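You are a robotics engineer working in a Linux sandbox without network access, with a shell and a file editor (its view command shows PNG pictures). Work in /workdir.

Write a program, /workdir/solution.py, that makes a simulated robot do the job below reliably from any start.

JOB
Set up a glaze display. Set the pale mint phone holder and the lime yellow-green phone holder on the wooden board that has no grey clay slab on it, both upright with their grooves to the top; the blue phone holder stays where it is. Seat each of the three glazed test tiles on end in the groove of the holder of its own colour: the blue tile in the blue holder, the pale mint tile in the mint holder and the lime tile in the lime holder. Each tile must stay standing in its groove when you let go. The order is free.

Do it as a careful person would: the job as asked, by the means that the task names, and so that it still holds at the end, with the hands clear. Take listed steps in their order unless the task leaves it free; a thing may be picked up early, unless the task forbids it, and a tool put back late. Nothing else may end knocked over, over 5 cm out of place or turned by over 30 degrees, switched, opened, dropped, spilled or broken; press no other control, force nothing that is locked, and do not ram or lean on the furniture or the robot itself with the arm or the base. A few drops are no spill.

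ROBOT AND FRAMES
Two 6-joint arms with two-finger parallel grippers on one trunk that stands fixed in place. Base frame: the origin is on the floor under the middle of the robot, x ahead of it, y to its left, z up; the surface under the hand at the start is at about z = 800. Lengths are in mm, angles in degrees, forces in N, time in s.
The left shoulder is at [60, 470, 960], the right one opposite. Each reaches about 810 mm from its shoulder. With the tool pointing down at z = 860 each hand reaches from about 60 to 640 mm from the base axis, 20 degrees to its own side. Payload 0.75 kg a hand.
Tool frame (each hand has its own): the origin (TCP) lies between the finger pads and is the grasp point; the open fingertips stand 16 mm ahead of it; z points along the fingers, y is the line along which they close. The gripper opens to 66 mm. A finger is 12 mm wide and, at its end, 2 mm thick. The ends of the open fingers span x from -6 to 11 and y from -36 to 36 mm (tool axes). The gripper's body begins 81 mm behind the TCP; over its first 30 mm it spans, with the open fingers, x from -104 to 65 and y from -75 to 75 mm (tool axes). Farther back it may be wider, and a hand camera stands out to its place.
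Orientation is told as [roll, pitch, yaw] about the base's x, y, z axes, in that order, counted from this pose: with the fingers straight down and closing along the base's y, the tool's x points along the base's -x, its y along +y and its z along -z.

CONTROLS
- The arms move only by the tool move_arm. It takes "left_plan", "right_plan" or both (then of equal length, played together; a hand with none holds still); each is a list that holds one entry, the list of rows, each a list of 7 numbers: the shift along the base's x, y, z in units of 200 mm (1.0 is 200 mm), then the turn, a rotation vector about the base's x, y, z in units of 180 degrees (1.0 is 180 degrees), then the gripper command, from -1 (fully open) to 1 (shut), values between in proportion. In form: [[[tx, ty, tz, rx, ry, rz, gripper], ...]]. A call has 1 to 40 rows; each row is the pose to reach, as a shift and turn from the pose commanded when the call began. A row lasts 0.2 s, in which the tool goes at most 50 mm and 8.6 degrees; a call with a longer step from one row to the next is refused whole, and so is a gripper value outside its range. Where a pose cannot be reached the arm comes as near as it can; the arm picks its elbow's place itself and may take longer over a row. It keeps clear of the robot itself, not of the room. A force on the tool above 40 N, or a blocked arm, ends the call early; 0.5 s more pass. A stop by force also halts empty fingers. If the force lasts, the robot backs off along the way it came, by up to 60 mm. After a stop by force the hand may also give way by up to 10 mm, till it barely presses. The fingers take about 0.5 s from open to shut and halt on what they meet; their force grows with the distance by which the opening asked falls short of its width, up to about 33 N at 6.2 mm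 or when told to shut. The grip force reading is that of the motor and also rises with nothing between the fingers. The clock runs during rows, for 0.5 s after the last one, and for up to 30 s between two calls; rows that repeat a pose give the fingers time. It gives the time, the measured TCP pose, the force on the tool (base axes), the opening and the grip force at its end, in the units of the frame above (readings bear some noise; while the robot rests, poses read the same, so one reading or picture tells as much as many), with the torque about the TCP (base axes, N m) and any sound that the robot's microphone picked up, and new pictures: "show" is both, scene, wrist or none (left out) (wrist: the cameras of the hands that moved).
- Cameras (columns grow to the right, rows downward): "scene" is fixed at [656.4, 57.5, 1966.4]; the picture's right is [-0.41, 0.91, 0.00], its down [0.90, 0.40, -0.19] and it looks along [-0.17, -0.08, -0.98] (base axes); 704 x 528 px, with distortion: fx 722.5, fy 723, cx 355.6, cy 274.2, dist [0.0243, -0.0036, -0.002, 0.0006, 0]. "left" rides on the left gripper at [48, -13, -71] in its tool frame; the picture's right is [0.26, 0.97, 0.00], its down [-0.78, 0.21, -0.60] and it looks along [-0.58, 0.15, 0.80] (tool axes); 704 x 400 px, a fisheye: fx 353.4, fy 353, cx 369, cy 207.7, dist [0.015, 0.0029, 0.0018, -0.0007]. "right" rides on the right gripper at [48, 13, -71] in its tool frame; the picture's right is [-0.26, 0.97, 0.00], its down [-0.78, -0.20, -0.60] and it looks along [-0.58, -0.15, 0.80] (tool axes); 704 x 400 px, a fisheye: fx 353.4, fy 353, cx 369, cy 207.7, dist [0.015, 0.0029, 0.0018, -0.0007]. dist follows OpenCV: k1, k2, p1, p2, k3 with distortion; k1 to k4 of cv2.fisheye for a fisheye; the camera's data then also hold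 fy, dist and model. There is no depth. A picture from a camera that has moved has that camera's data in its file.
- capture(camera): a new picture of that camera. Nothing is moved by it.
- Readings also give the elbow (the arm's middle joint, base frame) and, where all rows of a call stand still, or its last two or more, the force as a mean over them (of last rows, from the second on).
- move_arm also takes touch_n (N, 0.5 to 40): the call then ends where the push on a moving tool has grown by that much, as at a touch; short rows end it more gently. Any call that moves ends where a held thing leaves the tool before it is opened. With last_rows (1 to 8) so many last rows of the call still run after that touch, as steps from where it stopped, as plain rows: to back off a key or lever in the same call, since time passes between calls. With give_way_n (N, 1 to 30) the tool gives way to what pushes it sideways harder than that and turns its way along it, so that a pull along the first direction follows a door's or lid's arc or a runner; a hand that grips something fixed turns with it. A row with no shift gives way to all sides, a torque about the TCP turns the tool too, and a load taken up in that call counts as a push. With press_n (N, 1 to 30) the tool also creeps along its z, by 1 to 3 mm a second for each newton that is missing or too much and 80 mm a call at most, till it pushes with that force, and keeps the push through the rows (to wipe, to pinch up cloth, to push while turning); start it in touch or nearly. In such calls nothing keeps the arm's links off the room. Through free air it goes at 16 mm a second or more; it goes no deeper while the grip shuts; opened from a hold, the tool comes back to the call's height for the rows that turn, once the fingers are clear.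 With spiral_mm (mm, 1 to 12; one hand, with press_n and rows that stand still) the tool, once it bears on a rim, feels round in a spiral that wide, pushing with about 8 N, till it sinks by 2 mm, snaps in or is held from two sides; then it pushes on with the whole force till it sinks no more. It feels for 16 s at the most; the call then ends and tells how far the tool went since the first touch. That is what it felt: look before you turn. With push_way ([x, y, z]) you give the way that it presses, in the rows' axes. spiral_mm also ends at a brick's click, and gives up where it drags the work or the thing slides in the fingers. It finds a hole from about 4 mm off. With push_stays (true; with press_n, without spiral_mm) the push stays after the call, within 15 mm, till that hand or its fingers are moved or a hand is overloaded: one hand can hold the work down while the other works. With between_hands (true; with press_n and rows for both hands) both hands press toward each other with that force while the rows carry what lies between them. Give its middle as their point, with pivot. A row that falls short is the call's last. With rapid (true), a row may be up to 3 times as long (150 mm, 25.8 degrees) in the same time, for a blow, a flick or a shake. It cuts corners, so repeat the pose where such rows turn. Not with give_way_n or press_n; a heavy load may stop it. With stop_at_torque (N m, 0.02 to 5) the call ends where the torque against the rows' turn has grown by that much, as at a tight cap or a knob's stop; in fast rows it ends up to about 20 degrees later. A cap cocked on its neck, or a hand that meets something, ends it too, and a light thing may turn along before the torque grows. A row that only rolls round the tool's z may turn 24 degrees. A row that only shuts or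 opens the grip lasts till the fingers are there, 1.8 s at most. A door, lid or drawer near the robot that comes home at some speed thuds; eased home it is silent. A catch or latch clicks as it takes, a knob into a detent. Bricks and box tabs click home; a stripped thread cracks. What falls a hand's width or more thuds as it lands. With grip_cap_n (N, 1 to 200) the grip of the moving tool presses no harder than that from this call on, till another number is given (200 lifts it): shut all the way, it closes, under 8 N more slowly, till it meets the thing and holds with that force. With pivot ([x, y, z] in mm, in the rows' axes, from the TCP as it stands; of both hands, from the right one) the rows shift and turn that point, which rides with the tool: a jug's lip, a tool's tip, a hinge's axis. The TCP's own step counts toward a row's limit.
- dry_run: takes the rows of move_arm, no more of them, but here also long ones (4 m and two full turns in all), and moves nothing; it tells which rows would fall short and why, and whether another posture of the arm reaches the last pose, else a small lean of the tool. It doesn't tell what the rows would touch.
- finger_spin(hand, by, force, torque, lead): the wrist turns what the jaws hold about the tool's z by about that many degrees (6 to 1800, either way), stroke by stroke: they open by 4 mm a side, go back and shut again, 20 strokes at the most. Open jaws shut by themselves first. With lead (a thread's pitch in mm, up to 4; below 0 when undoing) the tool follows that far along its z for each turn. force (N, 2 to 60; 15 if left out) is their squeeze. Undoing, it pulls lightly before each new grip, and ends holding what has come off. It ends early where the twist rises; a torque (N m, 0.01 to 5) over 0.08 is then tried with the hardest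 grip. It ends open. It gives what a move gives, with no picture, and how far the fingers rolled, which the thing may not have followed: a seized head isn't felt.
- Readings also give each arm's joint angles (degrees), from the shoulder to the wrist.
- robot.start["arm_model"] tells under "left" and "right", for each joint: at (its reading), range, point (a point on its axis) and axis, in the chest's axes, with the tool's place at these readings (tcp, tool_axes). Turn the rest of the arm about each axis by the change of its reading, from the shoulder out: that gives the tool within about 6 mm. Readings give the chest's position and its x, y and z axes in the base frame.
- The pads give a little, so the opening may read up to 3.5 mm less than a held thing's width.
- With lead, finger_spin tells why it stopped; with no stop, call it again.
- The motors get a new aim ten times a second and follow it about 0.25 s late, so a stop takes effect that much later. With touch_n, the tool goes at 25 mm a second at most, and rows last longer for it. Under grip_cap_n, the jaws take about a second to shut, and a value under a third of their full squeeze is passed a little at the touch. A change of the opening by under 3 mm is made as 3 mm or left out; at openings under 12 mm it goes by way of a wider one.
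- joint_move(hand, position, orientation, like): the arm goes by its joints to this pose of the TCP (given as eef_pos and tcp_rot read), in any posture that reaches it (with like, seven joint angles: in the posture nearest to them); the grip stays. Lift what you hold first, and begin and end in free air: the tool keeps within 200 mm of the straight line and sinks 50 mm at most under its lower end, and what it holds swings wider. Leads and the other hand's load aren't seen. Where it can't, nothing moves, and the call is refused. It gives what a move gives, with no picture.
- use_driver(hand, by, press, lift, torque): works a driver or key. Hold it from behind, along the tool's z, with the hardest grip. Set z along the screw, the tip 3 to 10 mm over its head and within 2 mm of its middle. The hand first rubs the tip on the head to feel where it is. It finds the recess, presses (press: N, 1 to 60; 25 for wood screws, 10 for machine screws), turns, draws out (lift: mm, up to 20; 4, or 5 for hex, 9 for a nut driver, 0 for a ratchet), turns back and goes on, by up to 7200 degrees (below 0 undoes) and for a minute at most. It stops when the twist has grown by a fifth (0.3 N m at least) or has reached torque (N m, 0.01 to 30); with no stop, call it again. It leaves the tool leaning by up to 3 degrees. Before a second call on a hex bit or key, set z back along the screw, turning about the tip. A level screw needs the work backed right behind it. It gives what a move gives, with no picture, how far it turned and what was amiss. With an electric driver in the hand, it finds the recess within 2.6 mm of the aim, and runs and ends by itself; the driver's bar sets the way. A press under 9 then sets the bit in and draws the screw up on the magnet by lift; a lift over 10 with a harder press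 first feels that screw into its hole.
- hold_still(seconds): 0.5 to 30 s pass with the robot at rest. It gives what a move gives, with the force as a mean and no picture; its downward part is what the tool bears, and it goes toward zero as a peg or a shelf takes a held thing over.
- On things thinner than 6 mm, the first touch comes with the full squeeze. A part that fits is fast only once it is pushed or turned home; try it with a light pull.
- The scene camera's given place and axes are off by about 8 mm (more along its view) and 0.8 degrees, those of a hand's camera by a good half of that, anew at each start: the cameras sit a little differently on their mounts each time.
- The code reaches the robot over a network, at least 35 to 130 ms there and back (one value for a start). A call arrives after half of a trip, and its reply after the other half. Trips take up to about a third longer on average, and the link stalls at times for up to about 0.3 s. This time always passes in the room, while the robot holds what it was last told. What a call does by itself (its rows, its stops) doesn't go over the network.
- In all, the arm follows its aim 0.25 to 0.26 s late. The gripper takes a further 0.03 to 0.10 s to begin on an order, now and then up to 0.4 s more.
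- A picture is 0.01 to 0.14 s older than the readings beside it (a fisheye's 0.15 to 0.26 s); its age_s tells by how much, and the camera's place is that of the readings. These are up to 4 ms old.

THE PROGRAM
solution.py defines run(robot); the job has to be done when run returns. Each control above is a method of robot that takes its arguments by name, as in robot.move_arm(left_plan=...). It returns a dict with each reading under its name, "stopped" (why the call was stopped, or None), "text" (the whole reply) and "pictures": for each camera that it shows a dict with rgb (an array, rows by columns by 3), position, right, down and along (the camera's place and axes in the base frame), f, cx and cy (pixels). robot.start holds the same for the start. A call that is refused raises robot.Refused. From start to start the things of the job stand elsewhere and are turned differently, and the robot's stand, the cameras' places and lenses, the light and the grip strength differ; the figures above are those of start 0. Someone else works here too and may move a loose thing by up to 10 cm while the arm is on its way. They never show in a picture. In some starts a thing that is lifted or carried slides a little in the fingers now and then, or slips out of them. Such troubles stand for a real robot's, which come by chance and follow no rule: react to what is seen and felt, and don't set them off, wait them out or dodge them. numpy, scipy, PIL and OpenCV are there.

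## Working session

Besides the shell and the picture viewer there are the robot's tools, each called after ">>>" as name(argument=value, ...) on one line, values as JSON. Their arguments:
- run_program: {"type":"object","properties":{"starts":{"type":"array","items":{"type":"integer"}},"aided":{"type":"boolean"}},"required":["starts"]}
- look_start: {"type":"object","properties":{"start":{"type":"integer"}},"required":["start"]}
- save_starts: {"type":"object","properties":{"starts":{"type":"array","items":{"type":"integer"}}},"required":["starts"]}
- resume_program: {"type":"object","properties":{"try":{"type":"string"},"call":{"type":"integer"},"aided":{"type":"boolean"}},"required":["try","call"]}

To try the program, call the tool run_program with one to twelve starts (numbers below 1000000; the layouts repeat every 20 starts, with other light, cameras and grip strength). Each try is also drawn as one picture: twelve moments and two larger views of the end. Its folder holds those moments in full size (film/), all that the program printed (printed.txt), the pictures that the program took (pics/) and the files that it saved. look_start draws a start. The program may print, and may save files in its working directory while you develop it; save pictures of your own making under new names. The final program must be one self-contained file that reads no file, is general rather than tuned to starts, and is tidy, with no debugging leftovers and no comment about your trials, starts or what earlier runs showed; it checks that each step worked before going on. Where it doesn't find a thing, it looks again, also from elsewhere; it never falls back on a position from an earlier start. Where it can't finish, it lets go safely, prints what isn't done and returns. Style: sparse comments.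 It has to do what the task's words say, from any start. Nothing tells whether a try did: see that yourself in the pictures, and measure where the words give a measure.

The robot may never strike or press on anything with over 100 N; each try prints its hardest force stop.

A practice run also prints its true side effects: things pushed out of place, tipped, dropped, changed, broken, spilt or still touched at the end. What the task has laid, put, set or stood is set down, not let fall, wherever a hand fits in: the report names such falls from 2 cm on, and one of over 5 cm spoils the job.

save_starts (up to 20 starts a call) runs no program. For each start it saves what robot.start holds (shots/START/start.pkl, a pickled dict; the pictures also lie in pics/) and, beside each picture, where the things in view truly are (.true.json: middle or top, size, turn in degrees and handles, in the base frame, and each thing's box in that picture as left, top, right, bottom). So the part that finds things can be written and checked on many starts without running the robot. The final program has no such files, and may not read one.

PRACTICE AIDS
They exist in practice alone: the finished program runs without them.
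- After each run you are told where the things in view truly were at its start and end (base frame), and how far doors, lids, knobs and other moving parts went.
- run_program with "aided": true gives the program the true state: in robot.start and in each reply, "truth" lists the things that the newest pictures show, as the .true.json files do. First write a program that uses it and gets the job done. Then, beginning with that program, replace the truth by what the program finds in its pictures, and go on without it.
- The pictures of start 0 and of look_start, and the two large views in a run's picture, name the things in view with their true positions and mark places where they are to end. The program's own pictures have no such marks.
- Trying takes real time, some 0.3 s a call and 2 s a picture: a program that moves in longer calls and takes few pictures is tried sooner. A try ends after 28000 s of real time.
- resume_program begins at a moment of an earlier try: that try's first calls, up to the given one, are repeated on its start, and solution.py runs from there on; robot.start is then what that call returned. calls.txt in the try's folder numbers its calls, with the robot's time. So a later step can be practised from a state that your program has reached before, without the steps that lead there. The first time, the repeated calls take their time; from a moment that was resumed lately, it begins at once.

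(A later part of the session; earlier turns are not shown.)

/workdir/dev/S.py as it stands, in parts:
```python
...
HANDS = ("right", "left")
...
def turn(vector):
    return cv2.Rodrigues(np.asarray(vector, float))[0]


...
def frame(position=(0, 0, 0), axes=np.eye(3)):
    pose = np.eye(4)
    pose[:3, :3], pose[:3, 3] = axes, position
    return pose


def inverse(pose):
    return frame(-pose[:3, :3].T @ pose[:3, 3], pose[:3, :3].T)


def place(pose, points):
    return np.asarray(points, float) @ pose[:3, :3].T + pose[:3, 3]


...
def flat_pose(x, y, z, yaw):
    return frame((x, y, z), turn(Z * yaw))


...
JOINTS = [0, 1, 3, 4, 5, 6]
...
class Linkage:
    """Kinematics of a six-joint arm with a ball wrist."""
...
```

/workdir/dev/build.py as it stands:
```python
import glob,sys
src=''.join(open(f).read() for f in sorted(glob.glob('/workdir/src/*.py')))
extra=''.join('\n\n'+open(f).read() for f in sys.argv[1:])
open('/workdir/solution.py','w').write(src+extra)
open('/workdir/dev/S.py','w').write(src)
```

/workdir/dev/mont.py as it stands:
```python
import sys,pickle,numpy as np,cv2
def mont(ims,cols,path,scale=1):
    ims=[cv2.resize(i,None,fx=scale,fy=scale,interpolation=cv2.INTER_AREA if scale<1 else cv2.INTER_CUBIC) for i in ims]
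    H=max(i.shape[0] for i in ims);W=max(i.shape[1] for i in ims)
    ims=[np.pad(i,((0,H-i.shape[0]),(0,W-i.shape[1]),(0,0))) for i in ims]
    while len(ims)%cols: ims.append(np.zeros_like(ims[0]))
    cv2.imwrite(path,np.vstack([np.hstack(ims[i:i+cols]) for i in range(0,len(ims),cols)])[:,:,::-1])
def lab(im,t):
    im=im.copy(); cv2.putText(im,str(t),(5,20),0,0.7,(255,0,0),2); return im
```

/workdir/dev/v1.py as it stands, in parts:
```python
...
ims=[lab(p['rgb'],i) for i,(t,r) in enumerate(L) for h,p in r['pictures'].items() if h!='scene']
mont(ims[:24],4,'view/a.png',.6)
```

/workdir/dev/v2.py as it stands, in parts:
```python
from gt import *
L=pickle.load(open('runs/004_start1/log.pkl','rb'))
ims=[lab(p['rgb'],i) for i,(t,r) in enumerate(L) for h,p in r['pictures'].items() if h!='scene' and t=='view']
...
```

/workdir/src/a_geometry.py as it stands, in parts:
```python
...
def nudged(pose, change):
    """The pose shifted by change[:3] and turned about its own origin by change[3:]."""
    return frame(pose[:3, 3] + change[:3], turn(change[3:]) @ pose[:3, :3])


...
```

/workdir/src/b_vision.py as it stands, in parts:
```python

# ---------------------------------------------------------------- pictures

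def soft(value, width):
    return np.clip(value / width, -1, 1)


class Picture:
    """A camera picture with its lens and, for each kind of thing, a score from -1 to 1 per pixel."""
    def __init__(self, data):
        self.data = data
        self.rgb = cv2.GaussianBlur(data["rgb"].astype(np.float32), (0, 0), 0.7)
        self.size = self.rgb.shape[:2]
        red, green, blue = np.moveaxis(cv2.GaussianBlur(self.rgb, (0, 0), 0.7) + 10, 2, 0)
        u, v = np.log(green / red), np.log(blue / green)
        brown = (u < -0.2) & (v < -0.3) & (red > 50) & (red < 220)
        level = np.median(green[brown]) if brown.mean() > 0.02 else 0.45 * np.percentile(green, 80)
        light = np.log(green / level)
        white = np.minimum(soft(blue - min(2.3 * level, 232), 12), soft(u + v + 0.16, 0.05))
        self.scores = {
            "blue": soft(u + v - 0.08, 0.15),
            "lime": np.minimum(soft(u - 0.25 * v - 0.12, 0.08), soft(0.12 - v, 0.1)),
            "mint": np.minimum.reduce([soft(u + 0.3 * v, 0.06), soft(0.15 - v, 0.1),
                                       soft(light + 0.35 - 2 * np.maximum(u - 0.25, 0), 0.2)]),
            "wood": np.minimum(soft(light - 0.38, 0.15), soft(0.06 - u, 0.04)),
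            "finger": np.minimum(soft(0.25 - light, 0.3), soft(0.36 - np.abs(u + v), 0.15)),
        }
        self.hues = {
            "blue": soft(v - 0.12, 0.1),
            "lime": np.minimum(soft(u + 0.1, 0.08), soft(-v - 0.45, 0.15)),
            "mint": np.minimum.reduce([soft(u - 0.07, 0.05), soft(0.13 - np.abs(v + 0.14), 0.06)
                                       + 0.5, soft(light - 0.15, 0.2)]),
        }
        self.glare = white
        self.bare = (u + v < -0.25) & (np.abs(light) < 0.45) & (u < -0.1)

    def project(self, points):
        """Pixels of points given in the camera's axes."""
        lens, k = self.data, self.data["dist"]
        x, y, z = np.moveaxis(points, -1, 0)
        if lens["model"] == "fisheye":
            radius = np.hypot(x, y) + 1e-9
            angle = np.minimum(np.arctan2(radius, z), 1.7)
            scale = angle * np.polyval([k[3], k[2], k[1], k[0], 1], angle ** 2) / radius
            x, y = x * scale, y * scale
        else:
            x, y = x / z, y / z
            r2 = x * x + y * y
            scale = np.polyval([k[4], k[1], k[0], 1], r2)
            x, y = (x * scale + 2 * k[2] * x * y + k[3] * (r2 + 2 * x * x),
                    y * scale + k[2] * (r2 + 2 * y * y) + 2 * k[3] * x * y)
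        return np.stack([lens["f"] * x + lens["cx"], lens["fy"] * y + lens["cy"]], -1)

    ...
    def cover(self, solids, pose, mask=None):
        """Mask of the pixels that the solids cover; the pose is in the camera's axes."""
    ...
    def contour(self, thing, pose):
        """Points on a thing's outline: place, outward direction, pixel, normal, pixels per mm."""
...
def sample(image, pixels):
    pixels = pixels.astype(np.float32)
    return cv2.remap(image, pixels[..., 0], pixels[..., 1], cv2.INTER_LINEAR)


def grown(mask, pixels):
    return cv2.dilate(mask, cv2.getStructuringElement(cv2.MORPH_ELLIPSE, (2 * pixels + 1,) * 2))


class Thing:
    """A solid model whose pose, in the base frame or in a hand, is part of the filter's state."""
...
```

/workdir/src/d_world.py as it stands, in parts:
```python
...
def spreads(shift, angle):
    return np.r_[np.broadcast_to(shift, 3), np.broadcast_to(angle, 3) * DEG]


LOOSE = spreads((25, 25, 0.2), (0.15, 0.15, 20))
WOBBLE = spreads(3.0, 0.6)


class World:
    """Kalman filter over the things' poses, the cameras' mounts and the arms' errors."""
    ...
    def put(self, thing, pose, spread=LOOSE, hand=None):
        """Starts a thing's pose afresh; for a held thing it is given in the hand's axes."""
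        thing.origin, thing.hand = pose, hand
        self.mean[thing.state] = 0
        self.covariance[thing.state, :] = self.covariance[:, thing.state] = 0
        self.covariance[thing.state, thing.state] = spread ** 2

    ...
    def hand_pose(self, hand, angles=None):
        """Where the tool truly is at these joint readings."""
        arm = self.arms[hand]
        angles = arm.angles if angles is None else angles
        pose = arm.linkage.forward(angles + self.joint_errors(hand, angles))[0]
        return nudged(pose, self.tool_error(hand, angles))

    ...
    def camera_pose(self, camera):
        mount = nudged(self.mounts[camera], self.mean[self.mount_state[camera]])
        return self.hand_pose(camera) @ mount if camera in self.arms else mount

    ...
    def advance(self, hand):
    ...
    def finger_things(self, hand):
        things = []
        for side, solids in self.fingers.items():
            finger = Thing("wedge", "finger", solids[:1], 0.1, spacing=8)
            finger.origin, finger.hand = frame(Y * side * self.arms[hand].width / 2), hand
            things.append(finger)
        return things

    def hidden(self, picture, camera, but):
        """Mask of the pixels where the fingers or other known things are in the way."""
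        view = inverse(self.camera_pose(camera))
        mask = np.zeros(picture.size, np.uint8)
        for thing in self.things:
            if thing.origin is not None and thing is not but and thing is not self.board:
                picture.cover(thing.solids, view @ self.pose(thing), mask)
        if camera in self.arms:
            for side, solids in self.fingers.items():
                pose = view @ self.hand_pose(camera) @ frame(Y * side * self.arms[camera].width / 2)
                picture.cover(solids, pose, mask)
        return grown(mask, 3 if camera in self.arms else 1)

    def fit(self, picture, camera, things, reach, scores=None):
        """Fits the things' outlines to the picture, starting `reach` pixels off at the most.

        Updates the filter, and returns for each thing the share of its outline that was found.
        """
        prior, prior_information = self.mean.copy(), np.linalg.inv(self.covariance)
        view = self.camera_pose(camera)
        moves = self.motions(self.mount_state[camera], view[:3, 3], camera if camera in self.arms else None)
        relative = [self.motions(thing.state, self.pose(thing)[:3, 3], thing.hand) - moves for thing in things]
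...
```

View /workdir/view/b.png

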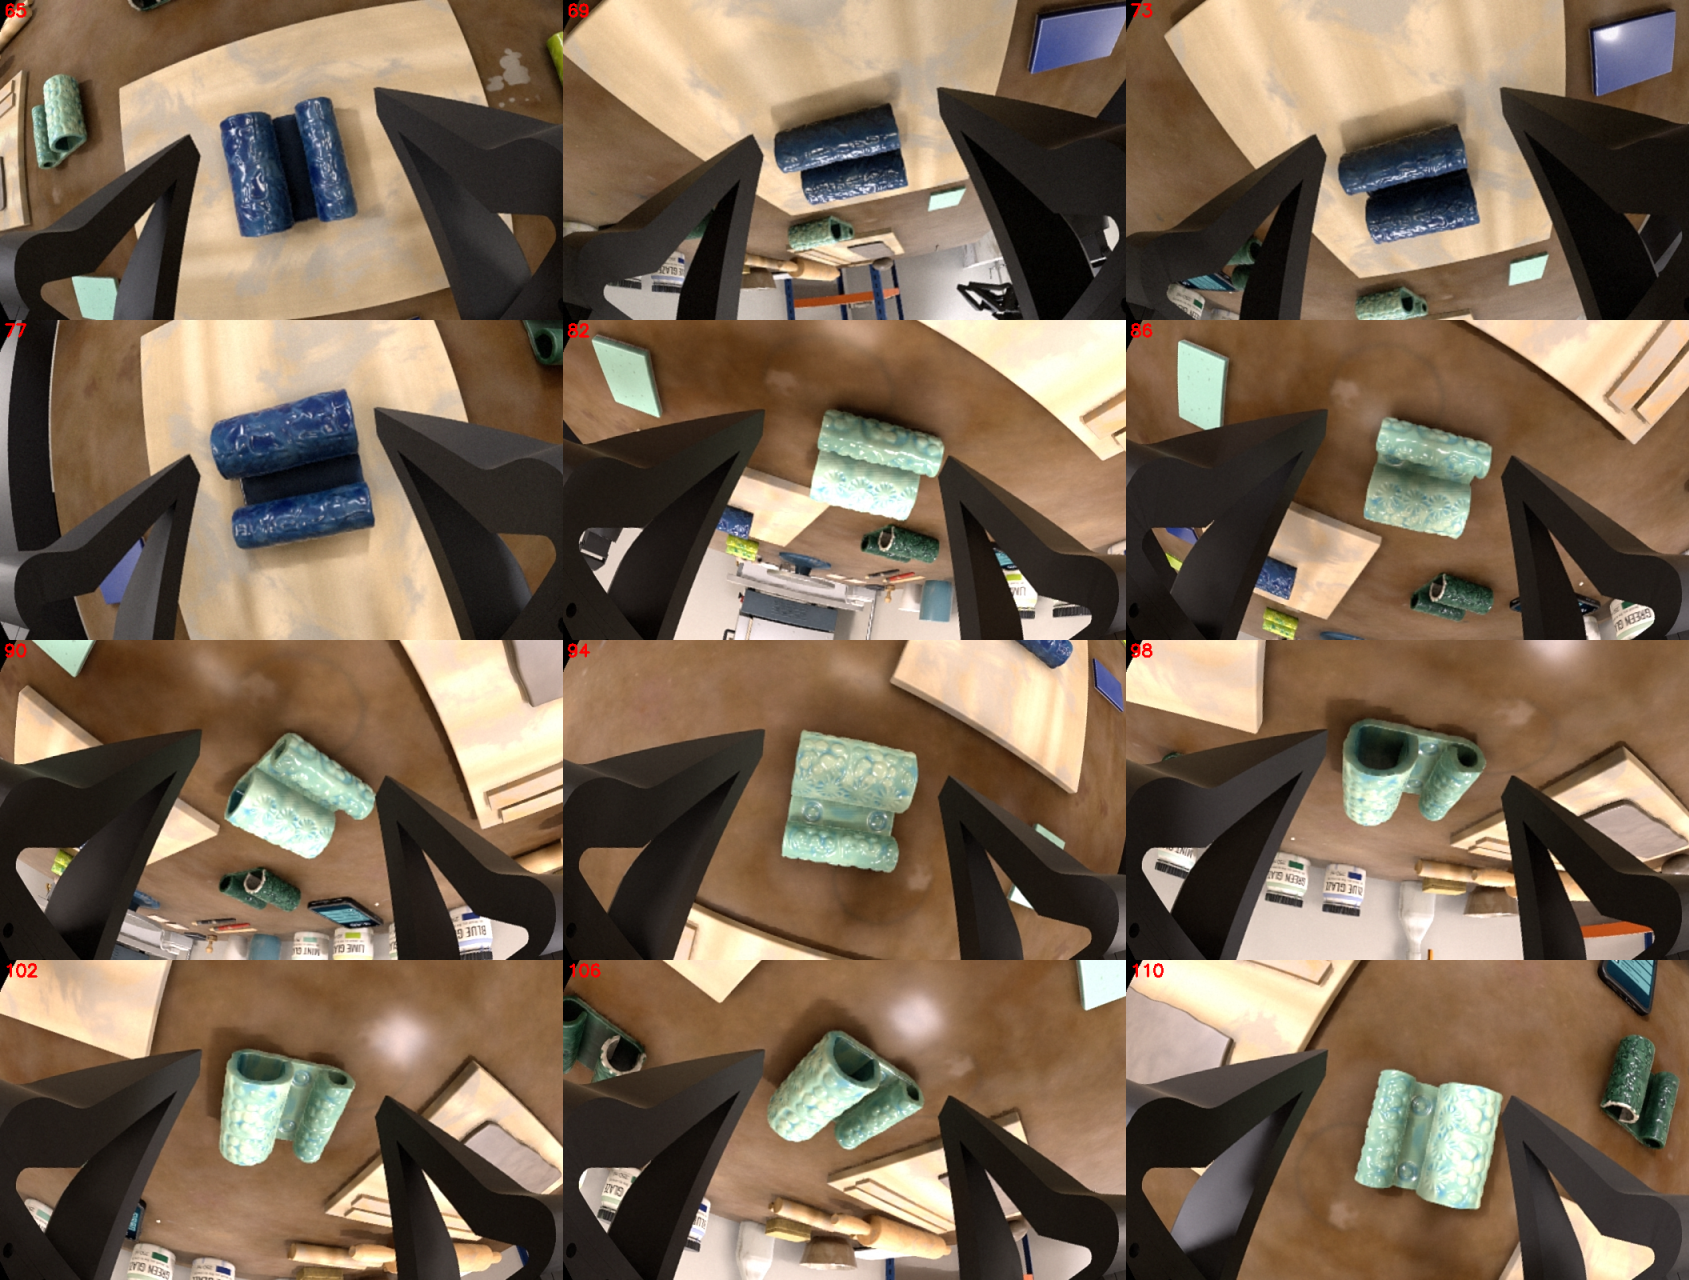

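```bash
cd /workdir; python - <<'E'
import re
p='src/b_vision.py'; s=open(p).read()
s=s.replace('''            "finger": np.minimum(soft(0.25 - light, 0.3), soft(0.36 - np.abs(u + v), 0.15)),''','''            "dark": soft(0.35 - light, 0.25),''')
open(p,'w').write(s)
p='src/d_world.py'; s=open(p).read()
s=s.replace('Thing("wedge", "finger", solids[:1], 0.1, spacing=8)','Thing("finger", "dark", solids[:1], 0.1, spacing=8)')
s=s.replace('def fit(self, picture, camera, things, reach, scores=None):','def fit(self, picture, camera, things, reach):')
s=s.replace('''        view = inverse(self.camera_pose(camera))
        mask = np.zeros(picture.size, np.uint8)
        for thing in self.things:
            if thing.origin is not None and thing is not but and thing is not self.board:
                picture.cover(thing.solids, view @ self.pose(thing), mask)
        if camera in self.arms:
            for side, solids in self.fingers.items():
                pose = view @ self.hand_pose(camera) @ frame(Y * side * self.arms[camera].width / 2)
                picture.cover(solids, pose, mask)
        return grown(mask, 3 if camera in self.arms else 1)
''','''        view = inverse(self.camera_pose(camera))
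        mask = np.zeros(picture.size, np.uint8)
        for thing in self.things:
            if thing.origin is not None and thing is not but and thing is not self.board:
                picture.cover(thing.solids, view @ self.pose(thing), mask)
        if camera in self.arms and (but is None or but.kind != "finger"):
            for side, solids in self.fingers.items():
                pose = view @ self.hand_pose(camera) @ frame(Y * side * self.arms[camera].width / 2)
                picture.cover(solids, pose, mask)
        return grown(mask, 3 if camera in self.arms else 1)
''')
s+='''
    def top_view(self, picture, camera, image, middle, cells):
        """An image as seen from above on the level plane through the middle."""
        xs, ys = (np.arange(-n, n + 1) * CELL for n in cells)
        points = np.stack(np.meshgrid(xs, ys, [0], indexing="ij"), -1)[:, :, 0] + middle
        return sample(image, picture.project(place(inverse(self.camera_pose(camera)), points)))

    def search(self, picture, camera, thing, middle, radius, yaws):
        """For each yaw, the merit (1 at best) and the level pose at which the thing matches best."""
        eye = self.camera_pose(camera)[:3, 3] - middle
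        rise = thing.points[:, 2].max() - (thing.size[2] / 2 if thing.kind == "holder" else 0)
        reach = int((np.linalg.norm(thing.size[:2]) / 2 + thing.size[2]) / CELL) + 5
        cells = (np.broadcast_to(radius, 2) / CELL).astype(int)
        score = thing.score(picture) * (self.hidden(picture, camera, thing) == 0)
        plan = self.top_view(picture, camera, score, middle + Z * rise, cells + reach)
        matches = []
        for yaw in yaws:
            inside = np.zeros((2 * reach + 1,) * 2, np.uint8)
            for solid in thing.solids:
                rays = solid.points @ turn(Z * yaw).T - eye
                shadow = (eye + rays * (rise - eye[2]) / rays[:, 2:])[:, 1::-1] / CELL + reach
                cv2.fillConvexPoly(inside, cv2.convexHull(np.round(shadow * 8).astype(np.int32)), 1, shift=3)
            ring = grown(inside, 4) - inside
            kernel = (inside / inside.sum() - ring / ring.sum()).astype(np.float32) / 2
            merits = cv2.matchTemplate(plan, kernel, cv2.TM_CCORR)
            spot = np.unravel_index(merits.argmax(), merits.shape)
            matches.append((merits.max(), flat_pose(*(middle[:2] + (spot - cells) * CELL), middle[2], yaw)))
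        return matches
'''
s=s.replace('WOBBLE = spreads(3.0, 0.6)\n','WOBBLE = spreads(3.0, 0.6)\nCELL = 2.5\n')
open(p,'w').write(s)
E
python dev/build.py
cat > dev/h.py <<'E'
import sys,pickle,json,time; sys.path.insert(0,'/workdir/dev')
import numpy as np, cv2
from S import *
import S
from mont import mont,lab
np.set_printoptions(suppress=True,linewidth=200,precision=2)
NAMES={'ware board':'wood board','blue phone holder':'blue holder','lime green phone holder':'lime holder','mint phone holder':'mint holder','blue test tile':'blue tile','lime test tile':'lime tile','mint test tile':'mint tile'}
def truth(t):
    t=t['things'] if isinstance(t,dict) else t
    out={}
    for x in t:
        if 'centre' in x and x['name'] in NAMES:
            n=NAMES[x['name']]; z=x['foot_top_z'][0]+(3.5 if 'tile' in n else 0)
            out[n]=flat_pose(x['centre'][0],x['centre'][1],z,np.radians(x['yaw']+(90 if 'board' in n else 0)))
    return out
class FA:
    def __init__(s,st,h): s.h=h; s.linkage=Linkage(st,h); s.read(st)
    def read(s,r): s.angles=np.radians(r[s.h+'_joint angles'])[JOINTS]; s.width=r[s.h+'_gripper_width']
def overlay(W,pic,cam,things,col=(255,0,0),im=None):
    im=pic.data['rgb'].copy() if im is None else im
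    v=inverse(W.camera_pose(cam))
    for t in things:
        if t.origin is None: continue
        px=pic.contour(t,v@W.pose(t))[2]
        for u in px: cv2.circle(im,(int(round(u[0]*8)),int(round(u[1]*8))),7,col,-1,cv2.LINE_AA,3)
    return im
E
cat > dev/t2.py <<'E'
from h import *
L=pickle.load(open('runs/004_start1/log.pkl','rb')); st=L[0][1]
arms={h:FA(st,h) for h in HANDS}; W=World(st,arms); T=truth(st['truth'])
for t in W.things: W.put(t,T[t.name],spreads((1,1,.1),(.1,.1,1)))
pic=Picture(st['pictures']['scene']); t0=time.time(); print(W.fit(pic,'scene',W.things,25),time.time()-t0); ims=[]
cv2.imwrite('view/s.png',overlay(W,pic,'scene',W.things)[:,:,::-1])
order=[65,77,57,61,69,73,25,29,33,37,41,45,49,53,86,82,90,94,98,102,106,110]
for i in order:
    r=L[i][1]; h=list(r['pictures'])[0]; arms[h].read(r); W.advance(h); pic=Picture(r['pictures'][h]); t0=time.time()
    if i in (65,77,86): print('fing',W.fit(pic,h,W.finger_things(h),40),W.mean[W.mount_state[h]]*[1,1,1,57,57,57])
    im=overlay(W,pic,h,W.things,(0,0,255))
    o=W.fit(pic,h,W.things,45 if i in(65,86) else 25); print(i,h,*o,round(time.time()-t0,2),W.mean[W.wobble[h]]*[1,1,1,57,57,57])
    ims.append(lab(overlay(W,pic,h,W.things+W.finger_things(h),im=im),i))
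for h in HANDS: print(W.mean[W.arm_state[h]]*np.r_[[57.3]*12,1,1,1])
mont(ims[:12],3,'view/a.png',.9); mont(ims[12:],3,'view/b.png',.9)
E
python dev/t2.py
```

```text
(array([1.  , 0.93, 0.9 , 1.  , 1.  , 0.59, 1.  ]), array([60, 43, 45, 48, 29, 16, 30])) 0.17714309692382812Traceback (most recent call last):
  File "/workdir/dev/t2.py", line 10, in <module>
    if i in (65,77,86): print('fing',W.fit(pic,h,W.finger_things(h),40),W.mean[W.mount_state[h]]*[1,1,1,57,57,57])
                                     ~~~~~^^^^^^^^^^^^^^^^^^^^^^^^^^^^^
  File "/workdir/dev/S.py", line 520, in fit
    relative = [self.motions(thing.state, self.pose(thing)[:3, 3], thing.hand) - moves for thing in things]
                                          ~~~~~~~~~^^^^^^^
  File "/workdir/dev/S.py", line 428, in pose
    pose = self.own_pose(thing)
  File "/workdir/dev/S.py", line 425, in own_pose
    return nudged(thing.origin, self.mean[thing.state])
  File "/workdir/dev/S.py", line 63, in nudged
    return frame(pose[:3, 3] + change[:3], turn(change[3:]) @ pose[:3, :3])
                 ~~~~~~~~~~~~^~~~~~~~~~~~
ValueError: operands could not be broadcast together with shapes (3,) (1,102) 
```

```bash
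cd /workdir; python - <<'E'
p='src/d_world.py'; s=open(p).read()
s=s.replace("        return nudged(thing.origin, self.mean[thing.state])","        return thing.origin if thing.state is None else nudged(thing.origin, self.mean[thing.state])")
open(p,'w').write(s)
E
python dev/build.py; python dev/t2.py
```

```text
(array([1.  , 0.93, 0.9 , 1.  , 1.  , 0.59, 1.  ]), array([60, 43, 45, 48, 29, 16, 30])) 0.15825462341308594
fing (array([0.6 , 0.65]), array([52, 41])) [-2.81  3.75  1.23  0.03  0.02  0.07]
65 right [0.94 1.   0.96 0.69 0.   0.   0.  ] [ 79 150  22  65   0   0   0] 0.45 [ 0.23 -0.06  0.08  0.    0.05  0.  ]
fing (array([0.59, 0.42]), array([51, 31])) [-2.81  3.75  1.21  0.03  0.02  0.07]
77 right [1.   0.95 0.   0.   0.   0.   0.  ] [ 41 168   0   0   0   0   0] 0.35 [-0.22  0.38 -1.29 -0.17  0.23  0.15]
57 right [1.   0.66 0.95 0.   1.   0.   0.  ] [47 95 36  0 18  0  0] 0.28 [-0.1   0.83  0.86  0.09 -0.22 -0.02]
61 right [1.   0.56 1.   0.   0.   0.   0.  ] [58 85 55  0  0  0  0] 0.28 [ 0.4  -0.33 -0.06  0.02 -0.15  0.25]
69 right [1.   0.5  0.   0.53 0.53 0.   0.5 ] [62 87  0 40 35  0 17] 0.24 [-0.44  0.63  0.03 -0.12 -0.12  0.05]
73 right [0.89 0.57 0.   0.6  0.63 0.   0.47] [ 73 110   0  31  40   0  18] 0.27 [-0.23 -1.78  0.6  -0.05 -0.08  0.12]
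25 right [0.   0.27 0.8  0.5  0.   0.   0.53] [  0  15 125  19   0   0   8] 0.28 [ 0.13 -1.88  2.93 -0.38  0.15 -0.02]
29 right [0.73 0.35 0.67 0.27 0.   0.   0.4 ] [16 25 87  3  0  0  8] 0.28 [ 0.39 -1.39  0.92 -0.32  0.3   0.04]
33 right [0.48 0.33 0.59 0.55 0.38 0.   0.5 ] [ 10  20 104  24  14   0   4] 0.28 [ 2.48 -2.58  1.8  -0.49  0.31  0.23]
37 right [1.   0.   0.74 0.   0.94 0.24 0.  ] [  4   0 122   0  16  10   0] 0.26 [ 1.    1.95 -1.26 -0.31 -0.17  0.79]
41 right [0.  0.  0.9 0.  0.  0.  0. ] [  0   0 130   0   0   0   0] 0.25 [-3.4   0.61 -0.76 -0.23 -0.03  0.05]
45 right [0.   0.   0.92 0.   0.   0.   0.  ] [  0   0 136   0   0   0   0] 0.27 [-1.58  0.42  0.35 -0.13  0.01  0.02]
49 right [1.   0.   0.89 0.   0.   0.   0.  ] [  3   0 129   0   0   0   0] 0.28 [-2.57 -0.04  0.4   0.01 -0.04 -0.08]
53 right [1.   0.   0.95 0.   0.   0.   0.  ] [ 19   0 138   0   0   0   0] 0.28 [ 0.56  0.3   1.08 -0.15  0.44 -0.11]
fing (array([0.04, 0.08]), array([3, 6])) [-4.9  -0.22  1.61  0.04 -0.06 -0.04]
86 left [0.96 0.92 0.86 0.93 0.   0.   0.74] [ 24  44  38 152   0   0  28] 0.46 [ 1.1   0.37  0.47  0.03  0.25 -0.06]
82 left [0.77 0.94 0.87 0.66 0.   0.   0.29] [ 10  33  27 109   0   0  12] 0.28 [ 1.15  0.91 -0.71 -0.09  0.2   0.  ]
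90 left [1.   0.   0.   0.75 0.   0.   0.96] [  9   0   0 136   0   0  25] 0.28 [ 0.1  -1.1  -0.75  0.31  0.35  0.21]
94 left [0.95 1.   0.   0.9  0.44 0.   0.  ] [ 19  32   0 138  15   0   0] 0.28 [ 0.13 -4.98  2.71 -0.23 -0.22 -0.06]
98 left [0.   0.   0.   0.59 0.   0.   0.  ] [ 0  0  0 93  0  0  0] 0.23 [-0.85 -0.81 -1.12 -0.33  0.2   0.05]
102 left [0.   0.   0.   0.72 0.   0.   0.  ] [  0   0   0 111   0   0   0] 0.25 [-3.57 -0.67 -0.53 -0.22 -0.05  0.02]
106 left [1.   0.   0.   0.51 0.   0.   0.96] [15  0  0 79  0  0 23] 0.23 [-2.29 -1.49 -2.67  0.33 -0.21 -0.49]
110 left [0.   0.   0.   0.98 0.   0.   0.  ] [  0   0   0 150   0   0   0] 0.26 [ 3.69 -0.66  2.1  -0.11 -0.17 -0.09]
[ 0.41  0.36 -0.17 -0.9   0.47  0.86  0.   -0.   -0.01  0.56  0.7  -0.    2.84 -2.18  3.46]
[ 0.16  0.68 -0.37 -0.36  3.08 -0.7   0.   -0.04 -0.11  0.05  0.41  0.    7.9   4.07  0.82]
```

View /workdir/view/a.png

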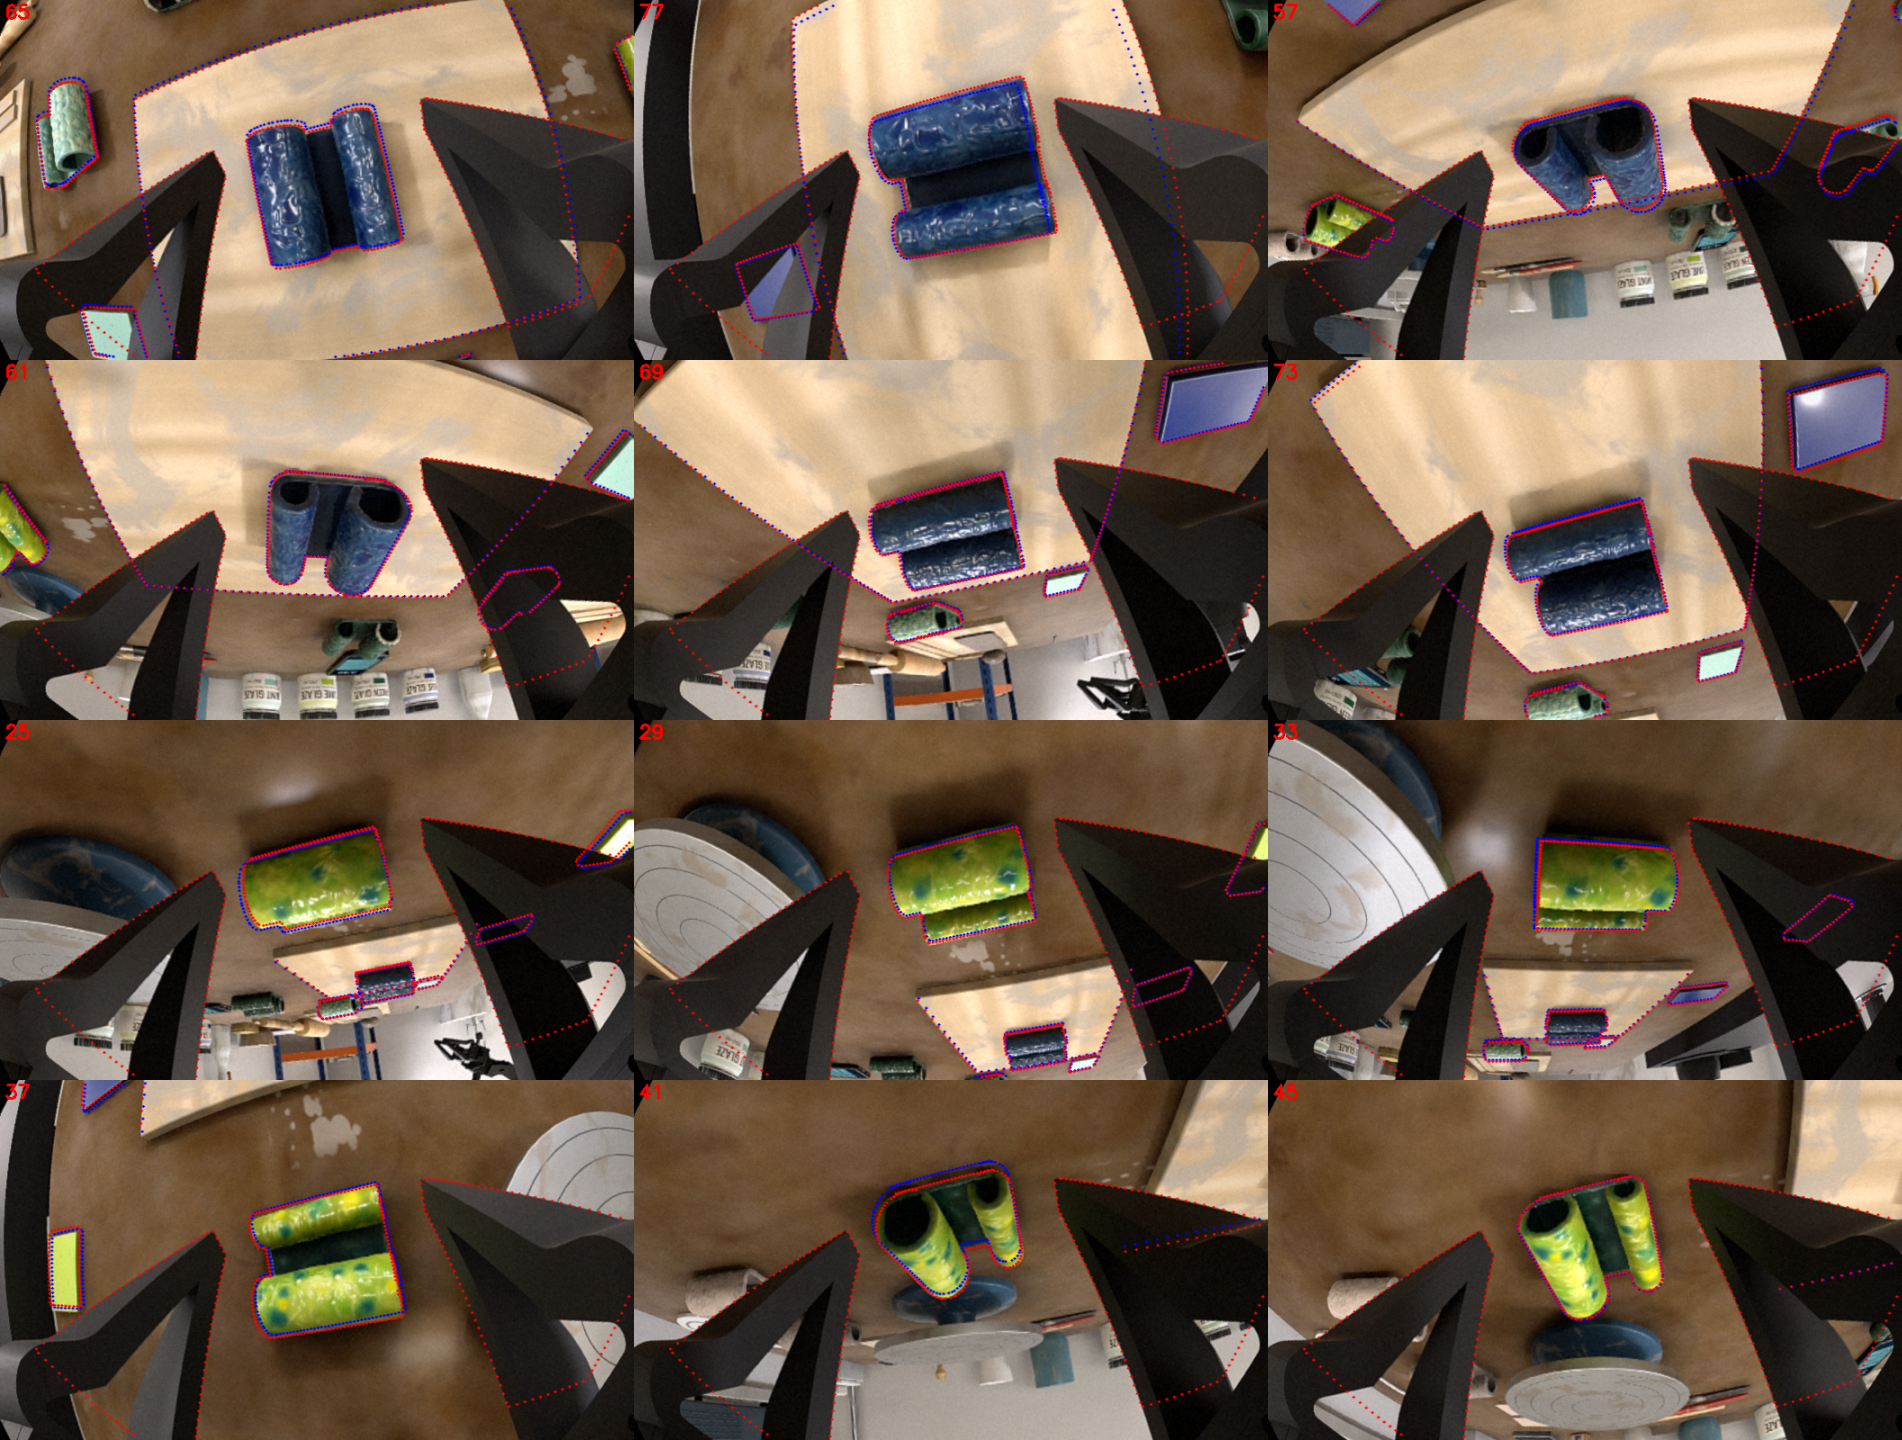

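View /workdir/view/b.png

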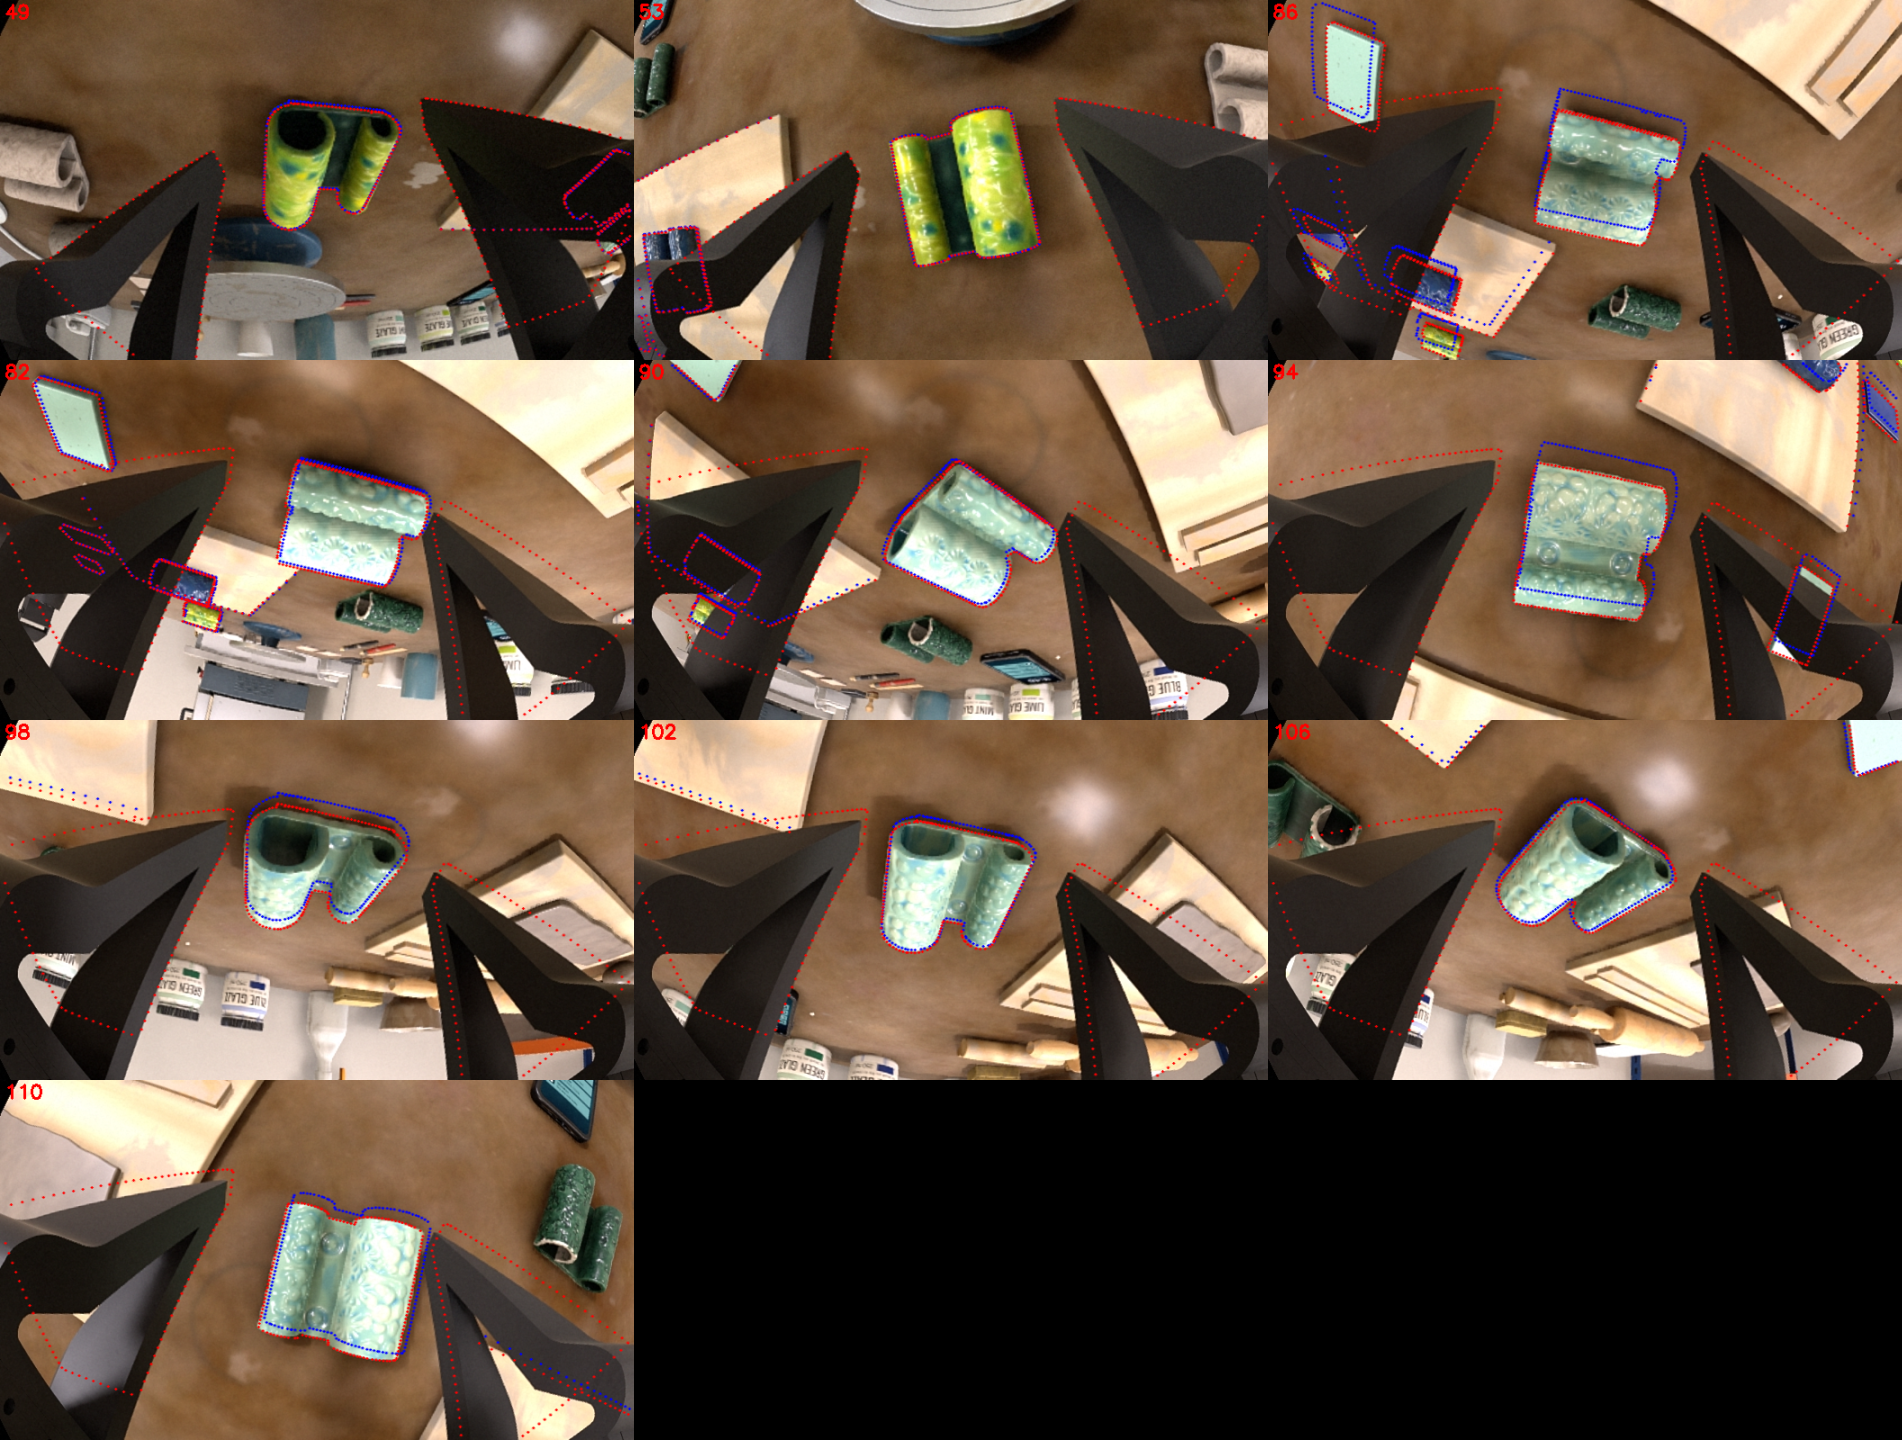

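```bash
cd /workdir; cat > dev/t3.py <<'E'
from h import *
for s in range(20):
    st=pickle.load(open(f'shots/{s}/start.pkl','rb')); o=[]
    for c,p in st['pictures'].items():
        rgb=cv2.GaussianBlur(p['rgb'].astype(np.float32),(0,0),1.0); r,g,b=np.moveaxis(rgb+10,2,0); u,v=np.log(g/r),np.log(b/g)
        br=(u<-.17)&(v<-.25)&(r>50)&(r<220)
        o.append(f"{c} {br.mean():.2f} u{np.median(u[br]):.2f} v{np.median(v[br]):.2f} g{np.median(g[br]):.0f}")
    print(s,' | '.join(o))
E
python dev/t3.py
```

```text
0 scene 0.51 u-0.23 v-0.47 g81 | right 0.51 u-0.32 v-0.46 g113 | left 0.57 u-0.30 v-0.47 g76
1 scene 0.38 u-0.27 v-0.41 g87 | right 0.42 u-0.27 v-0.38 g91 | left 0.46 u-0.30 v-0.36 g100
2 scene 0.41 u-0.31 v-0.44 g82 | right 0.40 u-0.29 v-0.44 g75 | left 0.49 u-0.30 v-0.41 g74
3 scene 0.36 u-0.24 v-0.42 g84 | right 0.50 u-0.27 v-0.41 g88 | left 0.47 u-0.29 v-0.42 g78
4 scene 0.45 u-0.29 v-0.48 g82 | right 0.42 u-0.30 v-0.44 g83 | left 0.47 u-0.27 v-0.44 g84
5 scene 0.51 u-0.27 v-0.42 g76 | right 0.46 u-0.25 v-0.41 g80 | left 0.46 u-0.28 v-0.41 g86
6 scene 0.37 u-0.23 v-0.41 g76 | right 0.46 u-0.27 v-0.42 g86 | left 0.39 u-0.27 v-0.39 g69
7 scene 0.40 u-0.28 v-0.45 g88 | right 0.45 u-0.33 v-0.45 g89 | left 0.55 u-0.29 v-0.44 g83
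8 scene 0.42 u-0.27 v-0.45 g83 | right 0.50 u-0.31 v-0.47 g81 | left 0.52 u-0.27 v-0.42 g80
9 scene 0.36 u-0.29 v-0.45 g86 | right 0.52 u-0.33 v-0.48 g85 | left 0.49 u-0.36 v-0.48 g76
10 scene 0.42 u-0.28 v-0.47 g88 | right 0.48 u-0.31 v-0.48 g87 | left 0.51 u-0.27 v-0.46 g86
11 scene 0.46 u-0.25 v-0.42 g87 | right 0.46 u-0.29 v-0.41 g112 | left 0.43 u-0.26 v-0.38 g85
12 scene 0.35 u-0.29 v-0.46 g77 | right 0.51 u-0.28 v-0.44 g79 | left 0.48 u-0.27 v-0.43 g75
13 scene 0.53 u-0.31 v-0.47 g86 | right 0.44 u-0.30 v-0.46 g84 | left 0.48 u-0.31 v-0.47 g76
14 scene 0.35 u-0.23 v-0.36 g99 | right 0.41 u-0.25 v-0.37 g91 | left 0.44 u-0.32 v-0.38 g81
15 scene 0.44 u-0.28 v-0.40 g80 | right 0.41 u-0.24 v-0.37 g78 | left 0.44 u-0.25 v-0.37 g86
16 scene 0.39 u-0.28 v-0.46 g78 | right 0.48 u-0.25 v-0.46 g88 | left 0.49 u-0.28 v-0.44 g86
17 scene 0.34 u-0.23 v-0.36 g91 | right 0.42 u-0.23 v-0.38 g106 | left 0.53 u-0.26 v-0.38 g94
18 scene 0.42 u-0.30 v-0.49 g82 | right 0.49 u-0.28 v-0.45 g81 | left 0.46 u-0.28 v-0.45 g75
19 scene 0.51 u-0.26 v-0.37 g97 | right 0.46 u-0.26 v-0.38 g86 | left 0.46 u-0.24 v-0.35 g99
```

```bash
cd /workdir; python - <<'E'
p='src/b_vision.py'; s=open(p).read()
a=s.index('        red, green, blue = np.moveaxis'); b=s.index('    def project(')
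s=s[:a]+'''        red, green, blue = np.moveaxis(cv2.GaussianBlur(self.rgb, (0, 0), 0.7) + 10, 2, 0)
        u, v = np.log(green / red), np.log(blue / green)
        # The brown table serves as the reference for brightness and colour cast.
        brown = (u < -0.19) & (v < -0.27) & (red > 45) & (red < 190)
        level = 0.42 * np.percentile(green, 80)
        if brown.mean() > 0.04:
            level = np.median(green[brown])
            u = u - np.clip(np.median(u[brown]) + 0.28, -0.05, 0.05)
            v = v - np.clip(np.median(v[brown]) + 0.43, -0.06, 0.06)
        light = np.log(green / level)
        shade = np.clip(-light, 0, 1)
        self.scores = {
            "blue": soft(u + v - 0.08 + 0.25 * shade, 0.13),
            "lime": np.minimum(soft(u - 0.25 * v - 0.12 + 0.1 * shade, 0.08), soft(0.12 - v, 0.1)),
            "mint": np.minimum.reduce([soft(u + 0.3 * v + 0.04 * shade, 0.06), soft(0.15 - v, 0.1),
                                       soft(light + 1.1, 0.2)]),
            "wood": np.minimum(soft(light - 0.38, 0.15), soft(0.06 - u, 0.04)),
            "dark": soft(0.35 - light, 0.25),
        }
        self.hues = {
            "blue": np.minimum(soft(v - 0.08, 0.1), soft(u + v - 0.15, 0.1)),
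            "lime": np.minimum.reduce([soft(u + 0.12, 0.08), soft(-v - 0.4, 0.15), soft(light + 0.2, 0.2)]),
            "mint": np.minimum.reduce([soft(u - 0.04, 0.05), soft(0.22 - np.abs(v + 0.14), 0.06),
                                       soft(light - 0.2, 0.2)]),
        }
        self.glare = np.minimum(soft(blue - min(2.3 * level, 232), 12), soft(u + v + 0.16, 0.05))
        self.bare = (u + v < -0.25) & (np.abs(light) < 0.55) & (u < -0.1)

'''+s[b:]
open(p,'w').write(s)
E
python dev/build.py
cat > dev/t4.py <<'E'
from h import *
ims=[]
for s in (0,6,14,19):
    st=pickle.load(open(f'shots/{s}/start.pkl','rb')); pic=Picture(st['pictures']['scene'])
    f=lambda a:np.stack([np.clip((x+1)*127.5,0,255) for x in a],-1).astype(np.uint8)
    ims+=[pic.data['rgb'],f([pic.scores[c] for c in('lime','mint','blue')]),f([pic.hues[c] for c in('lime','mint','blue')]),f([pic.scores['wood'],pic.bare*1.-1,pic.glare])]
mont(ims,4,'view/a.png',.7)
E
python dev/t4.py
```

```text
(no output)
```

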